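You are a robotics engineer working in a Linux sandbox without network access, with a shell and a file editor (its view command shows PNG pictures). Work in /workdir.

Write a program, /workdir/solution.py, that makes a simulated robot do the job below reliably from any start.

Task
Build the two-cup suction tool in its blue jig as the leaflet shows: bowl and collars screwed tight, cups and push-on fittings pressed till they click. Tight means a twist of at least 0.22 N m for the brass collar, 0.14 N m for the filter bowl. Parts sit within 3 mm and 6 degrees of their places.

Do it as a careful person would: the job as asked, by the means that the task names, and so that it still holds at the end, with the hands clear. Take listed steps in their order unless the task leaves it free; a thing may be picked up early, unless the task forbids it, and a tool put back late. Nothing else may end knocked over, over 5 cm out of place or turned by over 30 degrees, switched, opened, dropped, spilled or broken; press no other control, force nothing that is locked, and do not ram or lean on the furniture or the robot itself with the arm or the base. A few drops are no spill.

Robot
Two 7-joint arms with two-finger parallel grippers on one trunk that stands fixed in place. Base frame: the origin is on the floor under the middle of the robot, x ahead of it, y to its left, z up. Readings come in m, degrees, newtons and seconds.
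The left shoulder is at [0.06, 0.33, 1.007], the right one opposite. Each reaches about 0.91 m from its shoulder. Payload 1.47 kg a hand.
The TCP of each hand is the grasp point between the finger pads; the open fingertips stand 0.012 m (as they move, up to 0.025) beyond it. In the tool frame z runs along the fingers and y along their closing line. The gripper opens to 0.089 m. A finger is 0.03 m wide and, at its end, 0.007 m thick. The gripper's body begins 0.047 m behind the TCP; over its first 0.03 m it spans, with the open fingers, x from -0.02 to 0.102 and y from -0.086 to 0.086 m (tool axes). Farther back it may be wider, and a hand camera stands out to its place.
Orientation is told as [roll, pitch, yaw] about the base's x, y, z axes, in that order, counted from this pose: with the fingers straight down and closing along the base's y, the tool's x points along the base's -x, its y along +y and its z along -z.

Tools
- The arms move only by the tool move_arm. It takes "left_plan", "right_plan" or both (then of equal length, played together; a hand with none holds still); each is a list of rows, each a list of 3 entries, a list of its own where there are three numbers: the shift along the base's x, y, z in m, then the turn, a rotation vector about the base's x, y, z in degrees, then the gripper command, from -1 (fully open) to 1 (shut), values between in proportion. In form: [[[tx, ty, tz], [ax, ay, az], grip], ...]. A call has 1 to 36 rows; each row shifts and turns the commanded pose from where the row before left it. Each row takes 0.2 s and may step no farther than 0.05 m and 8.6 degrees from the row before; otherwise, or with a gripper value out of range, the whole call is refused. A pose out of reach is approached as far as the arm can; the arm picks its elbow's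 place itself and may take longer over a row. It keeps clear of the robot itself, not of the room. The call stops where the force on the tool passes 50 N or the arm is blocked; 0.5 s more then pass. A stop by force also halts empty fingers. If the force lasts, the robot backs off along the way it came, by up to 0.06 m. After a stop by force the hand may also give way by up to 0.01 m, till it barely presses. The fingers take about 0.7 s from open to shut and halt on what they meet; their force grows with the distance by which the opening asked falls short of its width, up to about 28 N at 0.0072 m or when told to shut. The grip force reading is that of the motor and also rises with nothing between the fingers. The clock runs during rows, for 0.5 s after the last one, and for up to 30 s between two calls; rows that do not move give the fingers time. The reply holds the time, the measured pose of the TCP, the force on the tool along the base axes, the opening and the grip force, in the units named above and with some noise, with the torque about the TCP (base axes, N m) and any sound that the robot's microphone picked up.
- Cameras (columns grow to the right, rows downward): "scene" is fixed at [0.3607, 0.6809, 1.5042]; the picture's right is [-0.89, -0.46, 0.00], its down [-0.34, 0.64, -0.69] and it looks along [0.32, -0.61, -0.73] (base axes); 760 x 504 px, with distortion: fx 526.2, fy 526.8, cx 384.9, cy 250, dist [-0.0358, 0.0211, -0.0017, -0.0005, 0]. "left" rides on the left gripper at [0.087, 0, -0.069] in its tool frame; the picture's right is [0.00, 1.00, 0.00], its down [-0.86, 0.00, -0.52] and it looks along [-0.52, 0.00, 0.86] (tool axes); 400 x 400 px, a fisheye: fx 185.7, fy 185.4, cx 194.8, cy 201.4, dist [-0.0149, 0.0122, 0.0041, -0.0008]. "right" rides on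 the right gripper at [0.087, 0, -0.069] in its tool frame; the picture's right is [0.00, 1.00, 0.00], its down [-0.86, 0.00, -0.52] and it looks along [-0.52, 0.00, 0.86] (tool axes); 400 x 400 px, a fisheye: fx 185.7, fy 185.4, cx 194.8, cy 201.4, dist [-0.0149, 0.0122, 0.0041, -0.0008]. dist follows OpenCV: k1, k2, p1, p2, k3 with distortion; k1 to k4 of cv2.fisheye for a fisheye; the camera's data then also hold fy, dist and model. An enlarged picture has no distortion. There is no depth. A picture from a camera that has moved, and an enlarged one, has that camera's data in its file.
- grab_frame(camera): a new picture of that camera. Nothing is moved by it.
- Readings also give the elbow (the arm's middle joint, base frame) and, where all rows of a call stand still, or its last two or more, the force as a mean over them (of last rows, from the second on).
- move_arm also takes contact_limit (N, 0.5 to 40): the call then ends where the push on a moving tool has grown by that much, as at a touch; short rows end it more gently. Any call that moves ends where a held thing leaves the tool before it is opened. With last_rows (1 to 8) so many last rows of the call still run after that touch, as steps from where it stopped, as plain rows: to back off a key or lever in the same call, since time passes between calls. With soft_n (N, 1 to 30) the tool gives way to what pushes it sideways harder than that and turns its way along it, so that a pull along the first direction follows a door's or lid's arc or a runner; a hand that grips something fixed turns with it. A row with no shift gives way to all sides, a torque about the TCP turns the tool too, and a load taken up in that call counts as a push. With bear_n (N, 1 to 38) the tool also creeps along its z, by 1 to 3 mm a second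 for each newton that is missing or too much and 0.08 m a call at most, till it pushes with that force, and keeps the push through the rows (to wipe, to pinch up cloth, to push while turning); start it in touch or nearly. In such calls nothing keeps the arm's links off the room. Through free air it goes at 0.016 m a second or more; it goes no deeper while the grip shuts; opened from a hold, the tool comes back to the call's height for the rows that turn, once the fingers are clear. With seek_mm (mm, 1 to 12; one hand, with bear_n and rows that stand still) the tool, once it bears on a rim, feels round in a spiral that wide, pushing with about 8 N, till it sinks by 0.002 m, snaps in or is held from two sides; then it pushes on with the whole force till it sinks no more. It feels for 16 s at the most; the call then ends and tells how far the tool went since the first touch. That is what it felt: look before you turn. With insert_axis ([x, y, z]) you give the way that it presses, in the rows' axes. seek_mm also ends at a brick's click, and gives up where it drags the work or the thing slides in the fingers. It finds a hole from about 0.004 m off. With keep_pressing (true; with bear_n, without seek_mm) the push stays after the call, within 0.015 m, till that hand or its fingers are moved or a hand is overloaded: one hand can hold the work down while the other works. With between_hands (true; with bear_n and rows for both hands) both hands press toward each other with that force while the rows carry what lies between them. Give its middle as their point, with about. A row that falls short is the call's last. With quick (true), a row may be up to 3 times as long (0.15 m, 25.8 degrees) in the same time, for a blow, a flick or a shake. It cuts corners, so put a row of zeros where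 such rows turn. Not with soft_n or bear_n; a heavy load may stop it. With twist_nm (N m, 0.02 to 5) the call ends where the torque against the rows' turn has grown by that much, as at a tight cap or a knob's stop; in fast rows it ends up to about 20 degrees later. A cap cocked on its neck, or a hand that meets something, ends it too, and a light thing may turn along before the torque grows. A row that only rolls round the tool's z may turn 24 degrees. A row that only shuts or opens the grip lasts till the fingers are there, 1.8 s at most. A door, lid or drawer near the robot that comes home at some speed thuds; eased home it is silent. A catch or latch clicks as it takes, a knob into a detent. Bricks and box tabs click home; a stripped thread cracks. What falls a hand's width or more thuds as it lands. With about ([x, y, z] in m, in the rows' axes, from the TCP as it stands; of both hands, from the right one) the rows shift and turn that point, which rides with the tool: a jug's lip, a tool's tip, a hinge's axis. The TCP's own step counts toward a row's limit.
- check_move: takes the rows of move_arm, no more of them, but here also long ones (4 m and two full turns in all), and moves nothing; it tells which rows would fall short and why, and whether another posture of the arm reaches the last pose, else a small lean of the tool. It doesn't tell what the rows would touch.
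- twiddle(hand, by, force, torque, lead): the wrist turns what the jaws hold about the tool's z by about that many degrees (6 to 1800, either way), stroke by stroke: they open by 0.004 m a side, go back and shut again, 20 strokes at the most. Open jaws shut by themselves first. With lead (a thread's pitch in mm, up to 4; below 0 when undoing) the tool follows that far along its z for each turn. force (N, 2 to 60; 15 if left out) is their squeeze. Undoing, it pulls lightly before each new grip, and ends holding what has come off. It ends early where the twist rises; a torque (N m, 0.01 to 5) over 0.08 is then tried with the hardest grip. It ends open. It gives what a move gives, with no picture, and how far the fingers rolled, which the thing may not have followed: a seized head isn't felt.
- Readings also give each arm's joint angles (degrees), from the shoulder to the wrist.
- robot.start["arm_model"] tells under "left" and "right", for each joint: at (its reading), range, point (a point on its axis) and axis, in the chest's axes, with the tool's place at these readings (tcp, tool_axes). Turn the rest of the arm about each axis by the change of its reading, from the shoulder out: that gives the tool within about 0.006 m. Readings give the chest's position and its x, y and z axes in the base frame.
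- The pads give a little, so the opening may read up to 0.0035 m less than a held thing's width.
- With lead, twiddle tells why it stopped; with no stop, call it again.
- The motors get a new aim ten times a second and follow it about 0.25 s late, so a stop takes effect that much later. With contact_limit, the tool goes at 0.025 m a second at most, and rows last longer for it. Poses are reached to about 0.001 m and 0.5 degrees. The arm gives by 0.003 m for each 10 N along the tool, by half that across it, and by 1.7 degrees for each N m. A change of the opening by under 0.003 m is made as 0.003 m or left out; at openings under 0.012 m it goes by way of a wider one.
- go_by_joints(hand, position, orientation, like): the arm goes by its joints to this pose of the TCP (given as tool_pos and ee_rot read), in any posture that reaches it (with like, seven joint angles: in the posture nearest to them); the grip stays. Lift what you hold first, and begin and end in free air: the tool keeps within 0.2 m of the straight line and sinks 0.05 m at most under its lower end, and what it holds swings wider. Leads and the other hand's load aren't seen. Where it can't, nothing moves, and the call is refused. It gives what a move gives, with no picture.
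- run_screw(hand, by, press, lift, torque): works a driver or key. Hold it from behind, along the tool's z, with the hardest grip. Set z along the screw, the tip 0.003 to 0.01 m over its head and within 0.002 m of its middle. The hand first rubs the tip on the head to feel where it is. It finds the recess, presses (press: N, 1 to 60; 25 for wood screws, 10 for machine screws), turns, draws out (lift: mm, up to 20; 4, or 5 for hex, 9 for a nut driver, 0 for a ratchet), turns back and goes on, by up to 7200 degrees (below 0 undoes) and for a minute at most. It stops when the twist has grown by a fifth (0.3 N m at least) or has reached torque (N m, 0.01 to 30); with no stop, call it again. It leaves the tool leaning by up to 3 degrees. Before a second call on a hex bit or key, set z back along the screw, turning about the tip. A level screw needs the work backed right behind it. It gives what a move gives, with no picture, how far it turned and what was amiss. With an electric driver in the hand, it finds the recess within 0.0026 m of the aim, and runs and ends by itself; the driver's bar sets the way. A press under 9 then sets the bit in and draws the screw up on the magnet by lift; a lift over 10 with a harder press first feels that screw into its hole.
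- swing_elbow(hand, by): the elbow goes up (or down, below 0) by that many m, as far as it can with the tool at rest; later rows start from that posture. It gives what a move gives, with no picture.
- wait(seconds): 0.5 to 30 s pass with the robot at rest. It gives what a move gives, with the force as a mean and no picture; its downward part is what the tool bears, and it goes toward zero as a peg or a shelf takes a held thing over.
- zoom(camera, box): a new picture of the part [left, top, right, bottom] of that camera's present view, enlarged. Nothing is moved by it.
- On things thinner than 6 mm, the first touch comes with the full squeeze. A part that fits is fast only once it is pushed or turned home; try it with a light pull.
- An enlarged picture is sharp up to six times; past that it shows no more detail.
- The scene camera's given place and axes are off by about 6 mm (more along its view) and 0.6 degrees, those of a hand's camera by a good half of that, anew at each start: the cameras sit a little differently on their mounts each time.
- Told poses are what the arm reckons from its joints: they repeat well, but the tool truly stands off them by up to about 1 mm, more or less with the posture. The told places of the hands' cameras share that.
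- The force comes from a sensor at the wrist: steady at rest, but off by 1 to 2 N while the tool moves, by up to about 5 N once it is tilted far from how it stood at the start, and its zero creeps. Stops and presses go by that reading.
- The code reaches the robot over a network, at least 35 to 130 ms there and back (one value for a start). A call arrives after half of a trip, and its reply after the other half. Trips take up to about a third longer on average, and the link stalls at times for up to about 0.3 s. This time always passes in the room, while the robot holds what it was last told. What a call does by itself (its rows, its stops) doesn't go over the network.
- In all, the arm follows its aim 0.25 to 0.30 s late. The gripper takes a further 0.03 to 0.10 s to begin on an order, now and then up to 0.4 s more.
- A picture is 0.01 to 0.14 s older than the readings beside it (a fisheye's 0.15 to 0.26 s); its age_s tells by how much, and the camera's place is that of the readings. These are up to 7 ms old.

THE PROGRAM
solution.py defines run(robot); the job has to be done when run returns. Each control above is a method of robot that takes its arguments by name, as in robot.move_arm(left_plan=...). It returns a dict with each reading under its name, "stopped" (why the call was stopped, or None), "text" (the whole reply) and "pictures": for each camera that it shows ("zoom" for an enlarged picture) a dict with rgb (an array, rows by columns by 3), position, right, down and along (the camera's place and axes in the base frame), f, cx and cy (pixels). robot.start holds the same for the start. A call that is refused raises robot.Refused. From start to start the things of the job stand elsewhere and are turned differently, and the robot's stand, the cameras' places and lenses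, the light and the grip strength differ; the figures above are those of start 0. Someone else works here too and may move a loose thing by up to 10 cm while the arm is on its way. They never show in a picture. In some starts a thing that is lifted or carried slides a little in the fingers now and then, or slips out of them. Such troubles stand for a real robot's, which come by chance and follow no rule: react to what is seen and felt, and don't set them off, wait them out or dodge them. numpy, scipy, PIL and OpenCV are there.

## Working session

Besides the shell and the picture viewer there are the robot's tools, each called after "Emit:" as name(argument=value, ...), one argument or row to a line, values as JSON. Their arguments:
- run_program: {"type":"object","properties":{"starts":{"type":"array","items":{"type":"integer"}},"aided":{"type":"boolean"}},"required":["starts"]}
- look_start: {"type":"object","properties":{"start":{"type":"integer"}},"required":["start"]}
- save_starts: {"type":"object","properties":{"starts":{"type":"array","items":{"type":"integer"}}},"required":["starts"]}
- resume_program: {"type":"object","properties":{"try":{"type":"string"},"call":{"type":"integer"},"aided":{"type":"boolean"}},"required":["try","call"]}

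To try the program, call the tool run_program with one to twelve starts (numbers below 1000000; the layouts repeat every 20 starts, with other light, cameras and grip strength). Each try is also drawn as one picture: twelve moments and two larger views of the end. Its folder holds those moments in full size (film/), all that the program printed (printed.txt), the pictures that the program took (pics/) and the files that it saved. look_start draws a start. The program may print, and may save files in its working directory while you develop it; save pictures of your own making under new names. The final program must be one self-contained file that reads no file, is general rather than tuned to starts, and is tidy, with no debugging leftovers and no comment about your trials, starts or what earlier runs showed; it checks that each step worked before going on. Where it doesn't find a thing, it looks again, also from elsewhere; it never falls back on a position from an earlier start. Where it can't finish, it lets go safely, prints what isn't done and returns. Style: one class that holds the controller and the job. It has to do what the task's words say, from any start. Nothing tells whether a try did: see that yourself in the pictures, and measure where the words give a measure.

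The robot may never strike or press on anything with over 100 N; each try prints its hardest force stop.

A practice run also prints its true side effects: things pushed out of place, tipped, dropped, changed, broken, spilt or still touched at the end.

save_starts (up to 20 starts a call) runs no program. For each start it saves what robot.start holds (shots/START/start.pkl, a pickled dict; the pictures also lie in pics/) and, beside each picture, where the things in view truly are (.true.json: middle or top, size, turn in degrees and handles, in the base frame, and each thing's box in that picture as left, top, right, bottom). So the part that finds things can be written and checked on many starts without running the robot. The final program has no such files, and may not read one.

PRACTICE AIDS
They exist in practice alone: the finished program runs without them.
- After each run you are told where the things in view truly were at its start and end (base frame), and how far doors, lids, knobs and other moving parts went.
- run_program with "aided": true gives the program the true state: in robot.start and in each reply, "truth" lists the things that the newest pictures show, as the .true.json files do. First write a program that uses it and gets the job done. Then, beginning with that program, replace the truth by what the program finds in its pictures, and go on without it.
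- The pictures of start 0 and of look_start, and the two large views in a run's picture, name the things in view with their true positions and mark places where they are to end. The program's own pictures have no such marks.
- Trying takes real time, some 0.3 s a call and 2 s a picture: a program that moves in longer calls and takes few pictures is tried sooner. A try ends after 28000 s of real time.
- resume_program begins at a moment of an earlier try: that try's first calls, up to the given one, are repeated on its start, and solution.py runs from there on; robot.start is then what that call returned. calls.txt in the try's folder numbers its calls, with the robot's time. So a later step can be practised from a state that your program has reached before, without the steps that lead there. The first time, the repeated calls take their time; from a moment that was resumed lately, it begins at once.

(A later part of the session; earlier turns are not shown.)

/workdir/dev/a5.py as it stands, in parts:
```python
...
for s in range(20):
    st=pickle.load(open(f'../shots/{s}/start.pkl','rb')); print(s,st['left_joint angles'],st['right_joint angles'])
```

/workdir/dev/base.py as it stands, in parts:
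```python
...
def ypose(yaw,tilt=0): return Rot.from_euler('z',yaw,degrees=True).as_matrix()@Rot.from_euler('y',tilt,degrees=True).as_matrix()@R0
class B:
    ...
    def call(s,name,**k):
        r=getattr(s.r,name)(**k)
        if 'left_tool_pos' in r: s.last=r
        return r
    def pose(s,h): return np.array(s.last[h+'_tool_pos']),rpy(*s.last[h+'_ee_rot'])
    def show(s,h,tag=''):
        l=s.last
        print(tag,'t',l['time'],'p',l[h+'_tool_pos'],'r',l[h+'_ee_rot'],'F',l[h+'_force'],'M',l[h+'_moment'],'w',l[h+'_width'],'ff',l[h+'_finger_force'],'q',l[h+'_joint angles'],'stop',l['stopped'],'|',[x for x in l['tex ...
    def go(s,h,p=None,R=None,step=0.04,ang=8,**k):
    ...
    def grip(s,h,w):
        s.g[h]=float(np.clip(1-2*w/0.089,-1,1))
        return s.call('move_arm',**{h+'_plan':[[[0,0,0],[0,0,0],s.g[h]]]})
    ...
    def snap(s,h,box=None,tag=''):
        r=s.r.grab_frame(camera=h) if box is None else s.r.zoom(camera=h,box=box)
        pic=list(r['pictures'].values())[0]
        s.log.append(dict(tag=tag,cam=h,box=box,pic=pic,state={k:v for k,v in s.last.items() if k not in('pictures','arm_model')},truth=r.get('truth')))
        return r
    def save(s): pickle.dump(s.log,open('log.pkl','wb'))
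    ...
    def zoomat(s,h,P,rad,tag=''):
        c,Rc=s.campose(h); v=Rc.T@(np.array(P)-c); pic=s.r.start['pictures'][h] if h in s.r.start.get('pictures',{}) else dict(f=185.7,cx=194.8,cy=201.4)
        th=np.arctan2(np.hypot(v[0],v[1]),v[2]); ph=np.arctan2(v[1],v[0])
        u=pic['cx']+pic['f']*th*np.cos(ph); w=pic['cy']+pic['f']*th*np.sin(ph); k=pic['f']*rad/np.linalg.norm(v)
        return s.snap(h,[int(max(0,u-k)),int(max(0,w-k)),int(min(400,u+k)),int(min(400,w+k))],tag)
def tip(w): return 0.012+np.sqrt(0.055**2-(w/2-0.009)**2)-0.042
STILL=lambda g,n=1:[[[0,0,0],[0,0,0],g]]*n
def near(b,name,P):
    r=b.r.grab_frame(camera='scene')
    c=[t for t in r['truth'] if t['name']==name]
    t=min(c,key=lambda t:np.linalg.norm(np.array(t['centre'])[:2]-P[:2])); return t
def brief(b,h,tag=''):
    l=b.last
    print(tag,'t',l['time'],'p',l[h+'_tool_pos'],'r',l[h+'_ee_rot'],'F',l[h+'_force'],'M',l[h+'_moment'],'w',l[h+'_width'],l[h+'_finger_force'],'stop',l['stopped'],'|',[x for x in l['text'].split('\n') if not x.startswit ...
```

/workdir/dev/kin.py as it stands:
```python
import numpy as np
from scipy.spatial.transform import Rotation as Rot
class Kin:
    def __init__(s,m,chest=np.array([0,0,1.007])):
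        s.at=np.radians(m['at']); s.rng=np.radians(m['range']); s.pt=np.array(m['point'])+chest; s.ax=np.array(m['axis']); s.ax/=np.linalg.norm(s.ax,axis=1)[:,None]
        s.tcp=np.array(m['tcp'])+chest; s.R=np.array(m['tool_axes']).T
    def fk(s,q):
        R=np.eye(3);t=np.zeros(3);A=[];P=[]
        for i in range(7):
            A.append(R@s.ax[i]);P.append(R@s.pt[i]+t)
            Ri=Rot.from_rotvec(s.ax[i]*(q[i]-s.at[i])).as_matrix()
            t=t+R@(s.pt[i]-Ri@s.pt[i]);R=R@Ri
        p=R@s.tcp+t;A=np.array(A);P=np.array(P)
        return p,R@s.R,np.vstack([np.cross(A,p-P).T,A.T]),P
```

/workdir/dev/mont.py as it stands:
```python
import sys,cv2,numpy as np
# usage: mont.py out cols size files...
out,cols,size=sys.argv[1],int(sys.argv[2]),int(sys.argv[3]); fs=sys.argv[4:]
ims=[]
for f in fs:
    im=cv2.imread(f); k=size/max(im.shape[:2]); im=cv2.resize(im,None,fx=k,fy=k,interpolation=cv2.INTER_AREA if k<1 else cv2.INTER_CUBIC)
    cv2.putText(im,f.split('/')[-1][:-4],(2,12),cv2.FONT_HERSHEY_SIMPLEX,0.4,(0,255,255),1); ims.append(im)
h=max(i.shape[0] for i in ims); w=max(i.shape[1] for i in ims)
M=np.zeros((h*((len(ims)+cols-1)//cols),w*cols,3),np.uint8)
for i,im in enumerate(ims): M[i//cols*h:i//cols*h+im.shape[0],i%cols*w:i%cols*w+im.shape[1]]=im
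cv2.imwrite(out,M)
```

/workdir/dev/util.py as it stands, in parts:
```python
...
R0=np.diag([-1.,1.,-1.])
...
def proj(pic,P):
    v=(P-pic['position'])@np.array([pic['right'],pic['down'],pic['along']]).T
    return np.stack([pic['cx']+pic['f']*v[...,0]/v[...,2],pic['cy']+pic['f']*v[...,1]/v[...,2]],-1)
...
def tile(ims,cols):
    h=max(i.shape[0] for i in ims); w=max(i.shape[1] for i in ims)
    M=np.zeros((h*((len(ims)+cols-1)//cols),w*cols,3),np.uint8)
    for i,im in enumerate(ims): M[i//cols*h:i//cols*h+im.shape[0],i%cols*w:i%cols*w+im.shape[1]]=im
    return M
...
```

Emit:
resume_program(
  try="runs/010_start0",
  call=78,
  aided=true,
)

```text
start 0: the program ran to its end; ended at 125 s after 12 calls; force stops 0; side effects: none; picture: runs/011_start0/film.png
truly, at the start (base frame, m): guide bush middle [0.741, 0.364, 0.748], turned -86.0 degrees; stem spring middle [0.615, 0.33, 0.752], turned -62.0 degrees; stem sleeve middle [0.571, 0.147, 0.753], turned 82.0 degrees; guide bush middle [0.58, -0.223, 0.748], turned 138.0 degrees; stem spring middle [0.527, 0.132, 0.752], turned -135.0 degrees; stem sleeve middle [0.79, 0.083, 0.753], turned -176.0 degrees; filter element middle [0.705, 0.412, 0.755], turned 67.0 degrees; brass collar middle [0.748, 0.302, 0.746], turned -94.0 degrees; bellows cup middle [0.577, 0.233, 0.752], turned 13.0 degrees; brass collar middle [0.777, -0.123, 0.746], turned -43.0 degrees; bellows cup middle [0.68, -0.283, 0.752], turned -157.0 degrees; filter bowl middle [0.584, -0.12, 0.757], turned -148.0 degrees; vacuum sensor middle [0.552, 0.385, 0.752], turned -148.0 degrees; vacuum ejector middle [0.521, 0.005, 0.753], turned 47.0 degrees; bronze silencer middle [0.766, -0.062, 0.749], turned -165.0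 degrees; tool bar middle [0.68, 0.09, 0.825], turned -90.0 degrees
truly, at the end (base frame, m): guide bush middle [0.741, 0.364, 0.748], turned -86.0 degrees; stem spring middle [0.615, 0.33, 0.752], turned -62.0 degrees; stem sleeve middle [0.571, 0.147, 0.753], turned 82.0 degrees; guide bush middle [0.58, -0.223, 0.748], turned 138.0 degrees; stem spring middle [0.527, 0.132, 0.752], turned -135.0 degrees; stem sleeve middle [0.79, 0.083, 0.753], turned -176.0 degrees; filter element middle [0.705, 0.412, 0.755], turned 67.0 degrees; brass collar middle [0.748, 0.302, 0.746], turned -94.0 degrees; bellows cup middle [0.577, 0.233, 0.752], turned 13.0 degrees; brass collar middle [0.777, -0.123, 0.746], turned -43.0 degrees; bellows cup middle [0.68, -0.283, 0.752], turned -157.0 degrees; filter bowl middle [0.584, -0.12, 0.757], turned -148.0 degrees; vacuum sensor middle [0.68, 0.09, 0.824], turned -142.0 degrees; vacuum ejector middle [0.68, 0.03, 0.824], turned -90.0 degrees; tool bar middle [0.68, 0.09, 0.825], turned -90.0 degrees; suction tool leaflet middle [0.949, 0.107, 0.873], turned -84.0 degrees
bear 6 t 112.8 p [0.6796, 0.0311, 0.8406] r [0.1, 0.0, 89.8] F [0.7, 0.7, -0.7] M [-0.03, 0.0, 0.0] w 0.0381 27.9 stop None | []
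   bottom z 0.8081
bear 15 t 114.7 p [0.68, 0.0311, 0.839] r [-0.2, 0.0, 89.9] F [-0.1, 0.6, 13.2] M [0.02, 0.03, 0.0] w 0.0381 27.5 stop None | []
   bottom z 0.8065
bear 22 t 116.5 p [0.6799, 0.0313, 0.8389] r [-0.5, 0.2, 89.9] F [-0.8, 0.5, 20.2] M [0.02, 0.05, 0.01] w 0.0381 28.1 stop None | []
   bottom z 0.8064
bear 30 t 118.4 p [0.6799, 0.0315, 0.8382] r [0.0, 0.0, 89.9] F [-2.4, 1.8, 28.5] M [0.01, 0.09, -0.04] w 0.0381 27.2 stop None | ['heard: snap']
   bottom z 0.8057
      vacuum ejector [0.68, 0.03, 0.824] -90.0 0
wait t 120.1 p [0.6799, 0.0315, 0.8382] r [0.0, 0.0, 90.0] F [-2.3, 1.9, 28.5] M [-0.02, 0.1, -0.04] w 0.0381 28.4 stop None | []
still t 120.9 p [0.6799, 0.0315, 0.8382] r [0.0, 0.0, 90.0] F [-2.3, 1.9, 28.5] M [-0.01, 0.1, -0.03] w 0.0381 28.4 stop None | []
up1 t 121.8 p [0.6799, 0.0315, 0.8382] r [0.0, 0.0, 90.0] F [-2.3, 1.7, 28.4] M [0.01, 0.1, -0.04] w 0.0381 27.7 stop None | []
up1 t 122.6 p [0.6798, 0.0315, 0.8382] r [-0.1, 0.0, 90.0] F [0.5, -0.5, 26.3] M [0.03, 0.07, -0.01] w 0.0381 28.4 stop None | []
open t 124.5 p [0.6797, 0.0315, 0.838] r [0.0, 0.0, 90.0] F [-0.1, 0.1, -0.3] M [-0.02, -0.01, 0.0] w 0.05 0.1 stop None | []
      vacuum ejector [0.68, 0.03, 0.824] -90.0 0
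```

```bash
cd /workdir; cat > dev/e9.py <<'EOF'
def run(robot):
    b=B(robot); h='left'
    b.call('wait',seconds=0.5) ; b.g={'left':1,'right':-1}
    def tr(name='filter bowl'):
        t=near(b,name,np.array([0.68,0.15])); print('     ',t['centre'],t['yaw'],t['tilt']); return t
    def roll(a,g,dz=0,n=None,**k):
        n=n or int(np.ceil(abs(a)/20)); return b.call('move_arm',left_plan=[[[0,0,dz/n],[0,0,a/n],g]]*n,**k)
    z=b.pose(h)[0][2]
    for k in range(7):
        b.grip(h,0.044); brief(b,h,'open'); t=tr(); b.go(h,[0.68,0.15,t['centre'][2]+0.032]); roll(160 if k==0 else 240,b.g[h]); b.grip(h,0); brief(b,h,'shut')
        roll(-240,1,-0.0015*240/360,twist_nm=0.08); brief(b,h,'turn'); tr()
        if b.last['stopped']:
            b.call('wait',seconds=0.5); brief(b,h,'wait')
            for i in range(10):
                roll(-2,1); brief(b,h,'  more')
                if abs(b.last['left_moment'][2])>0.24: break
            tr(); break
    b.grip(h,0.05); b.go(h,[0.68,0.15,0.97]); tr(); b.zoomat(h,[0.68,0.15,0.83],0.04)
    t=near(b,'bellows cup',np.array([0.58,0.23])); c=t['centre']
    b.go(h,[c[0],c[1],0.95],ypose(90)); b.grip(h,0.07); t=near(b,'bellows cup',np.array([0.58,0.23])); c=t['centre']; b.go(h,[c[0],c[1],0.84],ypose(90))
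    b.zoomat(h,c,0.04); b.go(h,[c[0],c[1],0.743+tip(0.054)],step=0.02); b.grip(h,0); brief(b,h,'cup'); off=b.pose(h)[0][2]-0.74
    b.go(h,[c[0],c[1],0.94]); b.zoomat(h,b.pose(h)[0]-[0,0,0.015],0.045)
    b.go(h,[0.68,0.215,0.94]); b.go(h,[0.68,0.215,0.90+off]);  b.go(h,[0.68,0.215,0.88+off],step=0.003,contact_limit=4); brief(b,h,'touch'); print('   bottom z',b.pose(h)[0][2]-off)
    for f in (6,15,22,30,38):
        b.call('move_arm',left_plan=STILL(1,6),bear_n=f,soft_n=1); brief(b,h,f'bear {f}'); print('   bottom z',b.pose(h)[0][2]-off)
        if 'snap' in b.last['text']: break
    b.zoomat(h,b.pose(h)[0]-[0,0,0.015],0.045)
    b.save()
EOF
cat dev/base.py dev/e9.py > solution.py
```

```text
(no output)
```

Emit:
resume_program(
  try="runs/010_start0",
  call=117,
  aided=true,
)

```text
start 0: the program ran to its end; ended at 223 s after 50 calls; force stops 0; side effects: suction cup is still touched; picture: runs/012_start0/film.png
truly, at the start (base frame, m): guide bush middle [0.741, 0.364, 0.748], turned -86.0 degrees; stem spring middle [0.615, 0.33, 0.752], turned -62.0 degrees; stem sleeve middle [0.571, 0.147, 0.753], turned 82.0 degrees; guide bush middle [0.58, -0.223, 0.748], turned 138.0 degrees; stem spring middle [0.527, 0.132, 0.752], turned -135.0 degrees; stem sleeve middle [0.79, 0.083, 0.753], turned -176.0 degrees; filter element middle [0.705, 0.412, 0.755], turned 67.0 degrees; brass collar middle [0.748, 0.302, 0.746], turned -94.0 degrees; bellows cup middle [0.577, 0.233, 0.752], turned 13.0 degrees; brass collar middle [0.777, -0.123, 0.746], turned -43.0 degrees; bellows cup middle [0.68, -0.283, 0.752], turned -157.0 degrees; filter bowl middle [0.584, -0.12, 0.757], turned -148.0 degrees; vacuum sensor middle [0.552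, 0.385, 0.752], turned -148.0 degrees; vacuum ejector middle [0.521, 0.005, 0.753], turned 47.0 degrees; bronze silencer middle [0.766, -0.062, 0.749], turned -165.0 degrees; tool bar middle [0.68, 0.09, 0.825], turned -90.0 degrees
truly, at the end (base frame, m): guide bush middle [0.741, 0.364, 0.748], turned -86.0 degrees; stem spring middle [0.615, 0.33, 0.752], turned -62.0 degrees; stem sleeve middle [0.571, 0.147, 0.753], turned 82.0 degrees; guide bush middle [0.58, -0.223, 0.748], turned 138.0 degrees; stem spring middle [0.527, 0.132, 0.752], turned -135.0 degrees; stem sleeve middle [0.79, 0.083, 0.753], turned -176.0 degrees; filter element middle [0.705, 0.412, 0.755], turned 67.0 degrees; brass collar middle [0.748, 0.302, 0.746], turned -94.0 degrees; bellows cup middle [0.68, 0.215, 0.897], turned 15.0 degrees; brass collar middle [0.777, -0.123, 0.746], turned -43.0 degrees; bellows cup middle [0.68, -0.283, 0.752], turned -157.0 degrees; filter bowl middle [0.68, 0.15, 0.833], turned 127.0 degrees; vacuum sensor middle [0.68, 0.09, 0.824], turned -142.0 degrees; vacuum ejector middle [0.68, 0.03, 0.825], turned -89.0 degrees; bronze silencer middle [0.766, -0.062, 0.749], turned -165.0 degrees; tool bar middle [0.68, 0.09, 0.825], turned -90.0 degrees
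3] w 0.0343 28.7 stop None | []
  more t 187.6 p [0.6805, 0.1507, 0.8651] r [0.2, 0.0, 48.4] F [0.0, -0.3, -0.1] M [0.03, 0.02, 0.02] w 0.0343 27.2 stop None | []
  more t 188.4 p [0.6805, 0.1506, 0.8651] r [0.2, 0.0, 46.5] F [0.0, 0.0, -0.1] M [0.01, 0.01, 0.03] w 0.0343 27.8 stop None | []
  more t 189.3 p [0.6806, 0.1506, 0.8651] r [0.2, 0.0, 44.6] F [0.1, 0.0, 0.0] M [0.04, 0.0, 0.02] w 0.0343 28.1 stop None | []
  more t 190.1 p [0.6806, 0.1506, 0.8651] r [0.2, 0.0, 42.6] F [0.0, -0.1, -0.1] M [0.04, -0.01, 0.01] w 0.0343 27.5 stop None | []
  more t 191.0 p [0.6806, 0.1506, 0.8651] r [0.2, 0.0, 40.4] F [0.1, 0.0, -0.1] M [0.0, 0.01, 0.02] w 0.0343 28.3 stop None | []
  more t 191.8 p [0.6806, 0.1506, 0.8651] r [0.2, 0.0, 38.4] F [0.1, 0.1, -0.3] M [-0.01, 0.0, 0.01] w 0.0343 28.4 stop None | []
  more t 192.7 p [0.6806, 0.1506, 0.8651] r [0.2, 0.0, 36.5] F [0.1, -0.1, -0.2] M [0.01, 0.01, 0.03] w 0.0343 27.6 stop None | []
  more t 193.5 p [0.6806, 0.1506, 0.8651] r [0.2, 0.0, 34.5] F [0.1, -0.2, 0.0] M [0.02, 0.02, 0.02] w 0.0343 28.2 stop None | []
      [0.68, 0.15, 0.833] 127.0 0
      [0.68, 0.15, 0.833] 127.0 0
cup t 205.9 p [0.5769, 0.2329, 0.7653] r [0.1, 0.1, 90.0] F [-0.6, 0.0, 2.5] M [0.04, 0.02, 0.01] w 0.0367 24.6 stop None | []
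touch t 213.9 p [0.6806, 0.215, 0.9103] r [0.1, 0.0, 90.0] F [0.0, 0.2, 0.1] M [-0.04, 0.02, 0.01] w 0.0522 28.1 stop stopped in row 7 (left hand): the force on the tool changed by as much as was asked; the commanded pose now lies on the row's line, as far along as the tool got | ["stopped in row 7 (left hand): the force on the tool changed by as much as was asked; the commanded pose now lies on the row's line, as far along as the tool got"]
   bottom z 0.885
bear 6 t 215.7 p [0.6803, 0.215, 0.9103] r [-0.1, 0.0, 90.0] F [0.8, -0.2, 4.8] M [-0.01, 0.07, 0.01] w 0.0522 28.0 stop None | []
   bottom z 0.885
bear 15 t 217.6 p [0.6806, 0.2148, 0.9102] r [-0.2, 0.0, 90.0] F [-0.1, 0.3, 14.2] M [-0.05, 0.15, 0.0] w 0.0522 28.0 stop None | []
   bottom z 0.8849
bear 22 t 219.4 p [0.6805, 0.2148, 0.9101] r [-0.3, 0.1, 90.0] F [-0.9, 0.3, 21.3] M [0.03, 0.2, 0.0] w 0.0522 28.3 stop None | []
   bottom z 0.8848
bear 30 t 221.3 p [0.6803, 0.2151, 0.9095] r [-1.1, 0.3, 90.0] F [-0.2, -0.4, 28.4] M [-0.02, 0.06, 0.0] w 0.0522 27.4 stop None | []
   bottom z 0.8842
bear 38 t 223.1 p [0.6804, 0.2151, 0.8979] r [-0.7, 0.0, 90.1] F [0.3, 0.7, 30.0] M [-0.05, 0.13, 0.0] w 0.0522 28.4 stop None | ['heard: snap']
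   bottom z 0.8726
```

```bash
cd /workdir; for d in $(ls -d runs/* | tail -2); do cat $d/printed.txt | cut -c1-220 | sed 's/the commanded pose.*//' | head -50; done; python3 dev/mont.py dev/m.png 4 350 $(ls $d/pics/*zoom.png | tail -4)
```

```text
bear 6 t 112.8 p [0.6796, 0.0311, 0.8406] r [0.1, 0.0, 89.8] F [0.7, 0.7, -0.7] M [-0.03, 0.0, 0.0] w 0.0381 27.9 stop None | []
   bottom z 0.8081
bear 15 t 114.7 p [0.68, 0.0311, 0.839] r [-0.2, 0.0, 89.9] F [-0.1, 0.6, 13.2] M [0.02, 0.03, 0.0] w 0.0381 27.5 stop None | []
   bottom z 0.8065
bear 22 t 116.5 p [0.6799, 0.0313, 0.8389] r [-0.5, 0.2, 89.9] F [-0.8, 0.5, 20.2] M [0.02, 0.05, 0.01] w 0.0381 28.1 stop None | []
   bottom z 0.8064
bear 30 t 118.4 p [0.6799, 0.0315, 0.8382] r [0.0, 0.0, 89.9] F [-2.4, 1.8, 28.5] M [0.01, 0.09, -0.04] w 0.0381 27.2 stop None | ['heard: snap']
   bottom z 0.8057
      vacuum ejector [0.68, 0.03, 0.824] -90.0 0
wait t 120.1 p [0.6799, 0.0315, 0.8382] r [0.0, 0.0, 90.0] F [-2.3, 1.9, 28.5] M [-0.02, 0.1, -0.04] w 0.0381 28.4 stop None | []
still t 120.9 p [0.6799, 0.0315, 0.8382] r [0.0, 0.0, 90.0] F [-2.3, 1.9, 28.5] M [-0.01, 0.1, -0.03] w 0.0381 28.4 stop None | []
up1 t 121.8 p [0.6799, 0.0315, 0.8382] r [0.0, 0.0, 90.0] F [-2.3, 1.7, 28.4] M [0.01, 0.1, -0.04] w 0.0381 27.7 stop None | []
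up1 t 122.6 p [0.6798, 0.0315, 0.8382] r [-0.1, 0.0, 90.0] F [0.5, -0.5, 26.3] M [0.03, 0.07, -0.01] w 0.0381 28.4 stop None | []
open t 124.5 p [0.6797, 0.0315, 0.838] r [0.0, 0.0, 90.0] F [-0.1, 0.1, -0.3] M [-0.02, -0.01, 0.0] w 0.05 0.1 stop None | []
      vacuum ejector [0.68, 0.03, 0.824] -90.0 0
open t 163.9 p [0.6799, 0.149, 0.8655] r [0.0, 0.0, 130.1] F [0.2, -0.3, -0.3] M [0.04, 0.01, 0.0] w 0.0437 0.0 stop None | []
      [0.68, 0.15, 0.835] -98.0 0
shut t 168.7 p [0.6803, 0.1501, 0.8671] r [0.1, -0.2, -70.0] F [0.3, 0.0, -0.3] M [0.01, 0.05, 0.0] w 0.0343 27.8 stop None | []
turn t 172.6 p [0.6805, 0.1512, 0.8658] r [0.2, 0.0, 49.9] F [-1.8, 2.0, 0.4] M [0.24, 0.09, 0.04] w 0.0343 27.5 stop None | []
      [0.68, 0.15, 0.834] 22.0 0
open t 173.7 p [0.6798, 0.1501, 0.8659] r [0.2, 0.0, 49.9] F [0.1, 0.0, -0.3] M [-0.01, 0.01, 0.0] w 0.0444 0.0 stop None | []
      [0.68, 0.15, 0.834] 22.0 0
shut t 179.0 p [0.6803, 0.1504, 0.8663] r [0.1, -0.2, -70.0] F [-2.1, -0.1, 0.3] M [-0.02, -0.05, -0.01] w 0.0343 27.9 stop None | []
turn t 183.8 p [0.6805, 0.1507, 0.8652] r [0.2, -0.1, 54.6] F [0.0, 1.0, -0.1] M [0.08, 0.01, -0.02] w 0.0343 27.6 stop stopped in row 12 (left hand): the torque grew by the amount asked; 
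      [0.68, 0.15, 0.833] 147.0 0
wait t 185.0 p [0.6805, 0.1506, 0.8652] r [0.2, -0.1, 54.5] F [0.1, 0.6, -0.1] M [0.02, 0.0, 0.02] w 0.0343 28.0 stop None | []
  more t 185.9 p [0.6805, 0.1507, 0.8651] r [0.2, -0.1, 52.3] F [0.1, 0.1, 0.0] M [0.0, 0.01, 0.02] w 0.0343 28.2 stop None | []
  more t 186.7 p [0.6805, 0.1507, 0.8651] r [0.2, 0.0, 50.6] F [0.1, 0.0, 0.1] M [-0.02, 0.03, 0.03] w 0.0343 28.7 stop None | []
  more t 187.6 p [0.6805, 0.1507, 0.8651] r [0.2, 0.0, 48.4] F [0.0, -0.3, -0.1] M [0.03, 0.02, 0.02] w 0.0343 27.2 stop None | []
  more t 188.4 p [0.6805, 0.1506, 0.8651] r [0.2, 0.0, 46.5] F [0.0, 0.0, -0.1] M [0.01, 0.01, 0.03] w 0.0343 27.8 stop None | []
  more t 189.3 p [0.6806, 0.1506, 0.8651] r [0.2, 0.0, 44.6] F [0.1, 0.0, 0.0] M [0.04, 0.0, 0.02] w 0.0343 28.1 stop None | []
  more t 190.1 p [0.6806, 0.1506, 0.8651] r [0.2, 0.0, 42.6] F [0.0, -0.1, -0.1] M [0.04, -0.01, 0.01] w 0.0343 27.5 stop None | []
  more t 191.0 p [0.6806, 0.1506, 0.8651] r [0.2, 0.0, 40.4] F [0.1, 0.0, -0.1] M [0.0, 0.01, 0.02] w 0.0343 28.3 stop None | []
  more t 191.8 p [0.6806, 0.1506, 0.8651] r [0.2, 0.0, 38.4] F [0.1, 0.1, -0.3] M [-0.01, 0.0, 0.01] w 0.0343 28.4 stop None | []
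  more t 192.7 p [0.6806, 0.1506, 0.8651] r [0.2, 0.0, 36.5] F [0.1, -0.1, -0.2] M [0.01, 0.01, 0.03] w 0.0343 27.6 stop None | []
  more t 193.5 p [0.6806, 0.1506, 0.8651] r [0.2, 0.0, 34.5] F [0.1, -0.2, 0.0] M [0.02, 0.02, 0.02] w 0.0343 28.2 stop None | []
      [0.68, 0.15, 0.833] 127.0 0
      [0.68, 0.15, 0.833] 127.0 0
cup t 205.9 p [0.5769, 0.2329, 0.7653] r [0.1, 0.1, 90.0] F [-0.6, 0.0, 2.5] M [0.04, 0.02, 0.01] w 0.0367 24.6 stop None | []
touch t 213.9 p [0.6806, 0.215, 0.9103] r [0.1, 0.0, 90.0] F [0.0, 0.2, 0.1] M [-0.04, 0.02, 0.01] w 0.0522 28.1 stop stopped in row 7 (left hand): the force on the tool changed by as much as was asked; the commanded pos
   bottom z 0.885
bear 6 t 215.7 p [0.6803, 0.215, 0.9103] r [-0.1, 0.0, 90.0] F [0.8, -0.2, 4.8] M [-0.01, 0.07, 0.01] w 0.0522 28.0 stop None | []
   bottom z 0.885
bear 15 t 217.6 p [0.6806, 0.2148, 0.9102] r [-0.2, 0.0, 90.0] F [-0.1, 0.3, 14.2] M [-0.05, 0.15, 0.0] w 0.0522 28.0 stop None | []
   bottom z 0.8849
bear 22 t 219.4 p [0.6805, 0.2148, 0.9101] r [-0.3, 0.1, 90.0] F [-0.9, 0.3, 21.3] M [0.03, 0.2, 0.0] w 0.0522 28.3 stop None | []
   bottom z 0.8848
bear 30 t 221.3 p [0.6803, 0.2151, 0.9095] r [-1.1, 0.3, 90.0] F [-0.2, -0.4, 28.4] M [-0.02, 0.06, 0.0] w 0.0522 27.4 stop None | []
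   bottom z 0.8842
bear 38 t 223.1 p [0.6804, 0.2151, 0.8979] r [-0.7, 0.0, 90.1] F [0.3, 0.7, 30.0] M [-0.05, 0.13, 0.0] w 0.0522 28.4 stop None | ['heard: snap']
   bottom z 0.8726
```

View /workdir/dev/m.png

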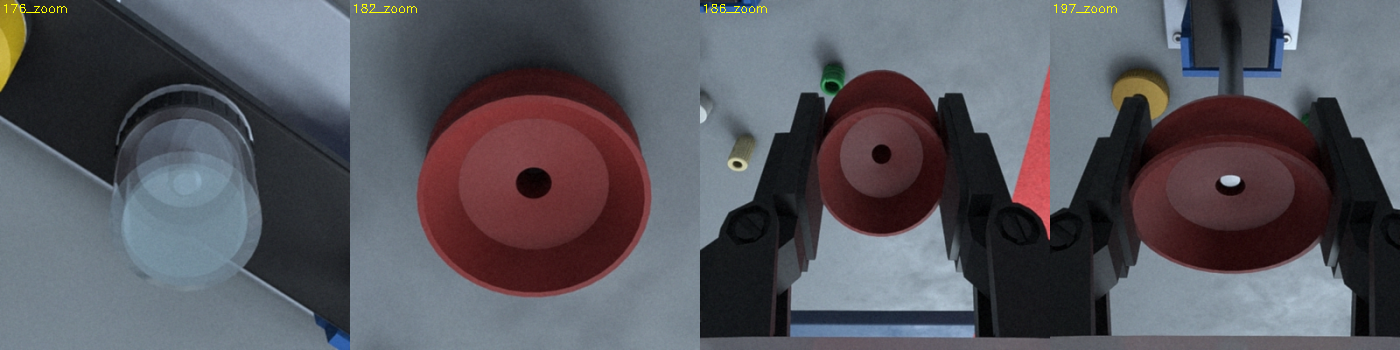

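```bash
cd /workdir
cat > dev/a6.py <<'EOF'
from util import *
def projd(pic,P):
    v=(P-pic['position'])@np.array([pic['right'],pic['down'],pic['along']]).T
    if pic.get('model')=='fisheye':
        r=np.hypot(v[...,0],v[...,1]); th=np.arctan2(r,v[...,2]); k=pic['dist']; d=th*(1+k[0]*th**2+k[1]*th**4+k[2]*th**6+k[3]*th**8)/r
        return np.stack([pic['cx']+pic['f']*v[...,0]*d,pic['cy']+pic['fy']*v[...,1]*d],-1)
    x,y=v[...,0]/v[...,2],v[...,1]/v[...,2]; r2=x*x+y*y; k=pic['dist']; d=1+k[0]*r2+k[1]*r2*r2
    return np.stack([pic['cx']+pic['f']*x*d,pic['cy']+pic['fy']*y*d],-1)
ims=[]
for s in range(20):
    st=pickle.load(open(f'../shots/{s}/start.pkl','rb')); pic=st['pictures']['scene']
    X,Y=np.meshgrid(np.arange(0.95,0.45,-0.002),np.arange(0.40,-0.30,-0.002),indexing='ij')
    uv=projd(pic,np.stack([X,Y,0*X+0.806],-1)).astype(np.float32)
    im=cv2.remap(np.ascontiguousarray(pic['rgb'][...,::-1]),uv[...,0],uv[...,1],cv2.INTER_LINEAR)
    for x in (0.58,0.68,0.78): cv2.line(im,(0,int((0.95-x)/0.002)),(12,int((0.95-x)/0.002)),(0,255,0),1); cv2.line(im,(338,int((0.95-x)/0.002)),(350,int((0.95-x)/0.002)),(0,255,0),1)
    cv2.drawMarker(im,(int((0.4-0.09)/0.002),int((0.95-0.68)/0.002)),(0,255,0),0,10)
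    cv2.putText(im,str(s),(5,15),0,0.5,(0,255,255),1); ims.append(im)
cv2.imwrite('m.png',tile(ims,5))
EOF
cd dev; python3 a6.py
```

```text
(no output)
```

View /workdir/dev/m.png

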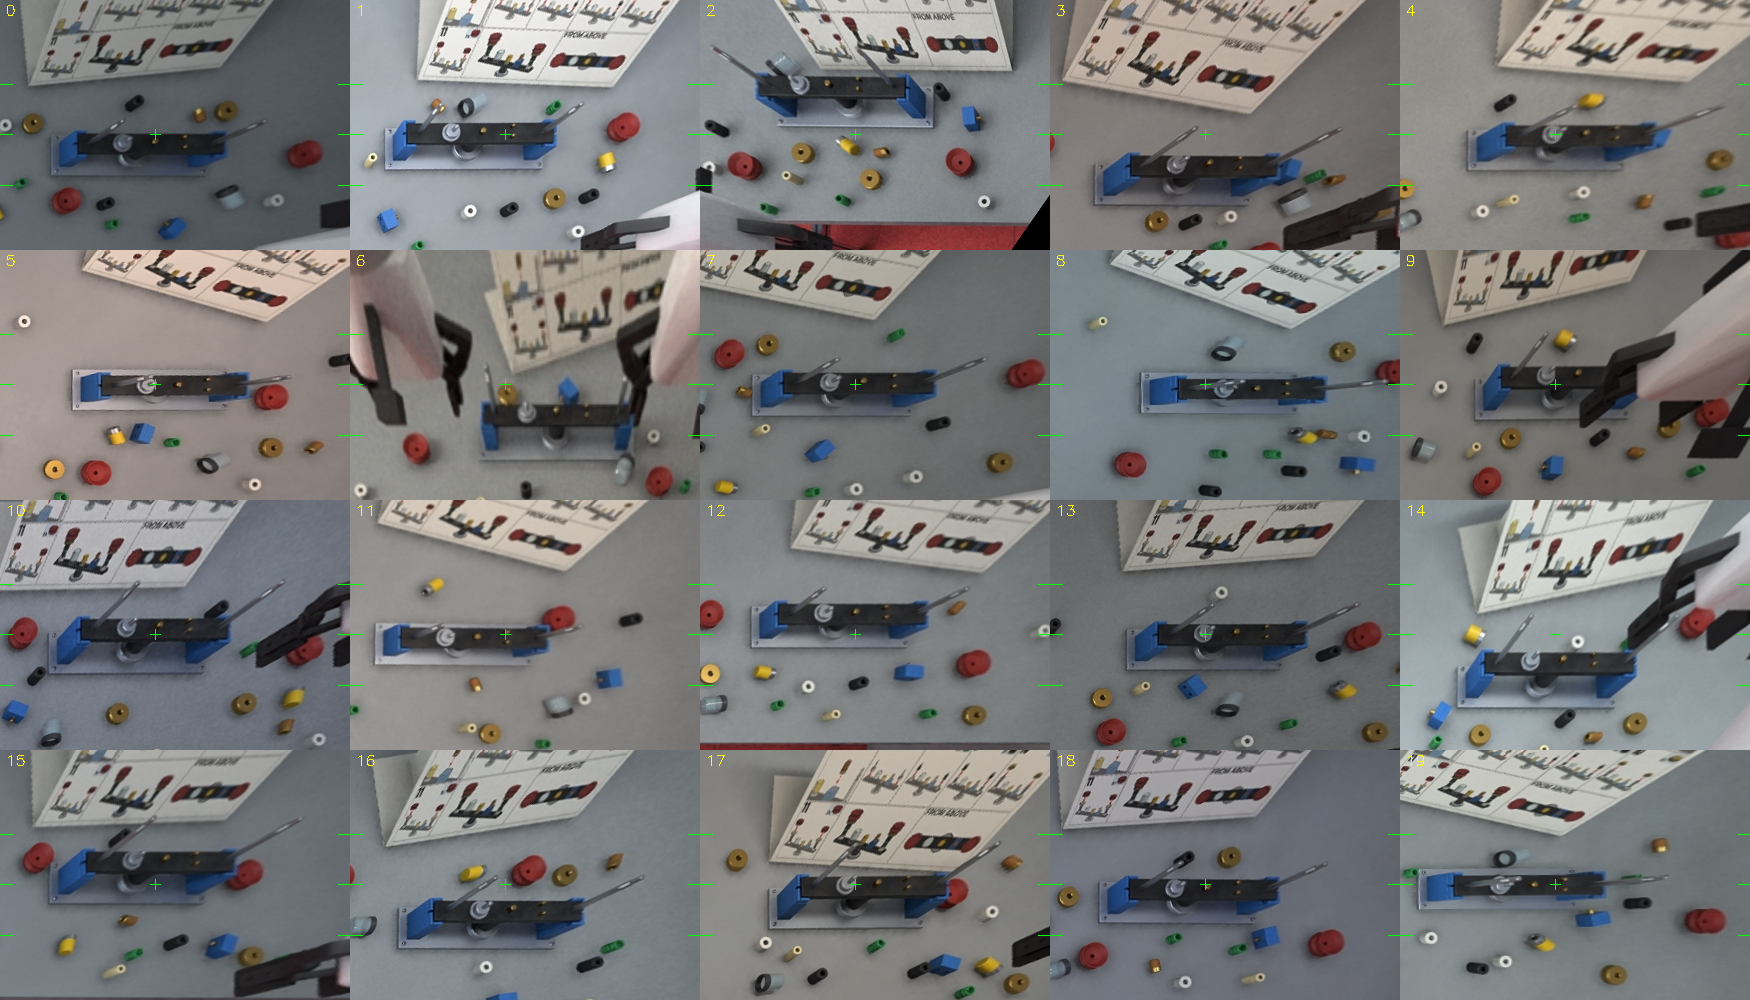

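```bash
cd /workdir; cat > dev/a7.py <<'EOF'
from util import *
from kin import *
np.set_printoptions(precision=3,suppress=True,linewidth=200)
st=pickle.load(open('../shots/0/start.pkl','rb'))
for h in ('left','right'):
    k=Kin(st['arm_model'][h])
    for q4 in (-3,5,10,20,23,30,45,60,90,120,150):
        p,R,J,P=k.fk(np.radians([0,30,0,q4,0,90,0])); print(h,q4,np.linalg.norm(P[4]-P[0]).round(4),end=' | ')
    print()
    p,R,J,P=k.fk(np.radians([0,0,0,90,0,90,0])); print(p,R,P)
    p,R,J,P=k.fk(np.radians([20,0,0,90,0,90,30])); print(p,R)
k=Kin(st['arm_model']['left'])
p,R,J,P=k.fk(np.radians([-7.3, 37.1, 25.1, 78.5, -16.2, 68.1, -161.0]))
C=J@np.diag(1/np.array([1500,1500,1000,1000,1000,800,800.]))@J.T; print(C*1000); F=np.linalg.solve(C[:3,:3],[0,0,1]); print(F/F[2])
EOF
cd dev; python3 a7.py; cat > e10.py <<'EOF'
def run(robot):
    b=B(robot); h='left'
    for t in robot.start['truth']: print(t['name'],t['centre'],t['yaw'])
    b.go('right',[0.33,-0.38,1.05],ypose(0))
    b.call('go_by_joints',hand=h,position=[0.55,0.3,1.0],orientation=[0,0,180],like=[0,0,0,90,0,90,0]); b.show(h)
    p,R=b.pose(h)
    for x in (0.74,0.76,0.77,0.78,0.79,0.80):
        r=robot.check_move(left_plan=[[list(np.array([x,0.33,0.85])-p),[0,0,0],-1]]); print(x,r['text'])
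    b.go(h,[0.70,0.2,1.0],ypose(170,20)); b.call('wait',seconds=0.5); b.show(h)
    r=b.zoomat(h,[0.78,0.14,0.8],0.16); print(r['truth'][-2:])
    r=b.snap(h); print(r['truth'][-2:])
    b.save()
EOF
cd ..; cat dev/base.py dev/e10.py > solution.py
```

```text
left -3 0.6324 | left 5 0.641 | left 10 0.6448 | left 20 0.6486 | left 23 0.6488 | left 30 0.6476 | left 45 0.6369 | left 60 0.6154 | left 90 0.5416 | left 120 0.4315 | left 150 0.293 | 
[0.531 0.33  1.131] [[ 1.  0.  0.]
 [ 0. -1. -0.]
 [ 0.  0. -1.]] [[0.06  0.33  1.007]
 [0.06  0.33  1.007]
 [0.06  0.33  1.3  ]
 [0.113 0.33  1.3  ]
 [0.455 0.33  1.378]
 [0.455 0.33  1.378]
 [0.531 0.33  1.281]]
[0.503 0.169 1.131] [[ 0.985  0.174  0.   ]
 [ 0.174 -0.985 -0.   ]
 [ 0.     0.    -1.   ]]
right -3 0.6324 | right 5 0.6409 | right 10 0.6447 | right 20 0.6486 | right 23 0.6488 | right 30 0.6476 | right 45 0.6369 | right 60 0.6154 | right 90 0.5416 | right 120 0.4314 | right 150 0.293 | 
[ 0.531 -0.33   1.131] [[ 1.  0.  0.]
 [ 0. -1.  0.]
 [ 0. -0. -1.]] [[ 0.06  -0.33   1.007]
 [ 0.06  -0.33   1.007]
 [ 0.06  -0.33   1.3  ]
 [ 0.112 -0.33   1.3  ]
 [ 0.455 -0.33   1.378]
 [ 0.455 -0.33   1.378]
 [ 0.531 -0.33   1.281]]
[ 0.503 -0.169  1.131] [[ 0.985 -0.174  0.   ]
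 [-0.174 -0.985  0.   ]
 [ 0.    -0.    -1.   ]]
[[ 0.196  0.094  0.183 -0.051 -0.656  0.197]
 [ 0.094  0.61  -0.052  0.525  0.039  0.794]
 [ 0.183 -0.052  0.426 -0.138 -0.877  0.011]
 [-0.051  0.525 -0.138  1.32   0.293  0.096]
 [-0.656  0.039 -0.877  0.293  2.754 -0.066]
 [ 0.197  0.794  0.011  0.096 -0.066  2.76 ]]
[-1.047  0.246  1.   ]
```

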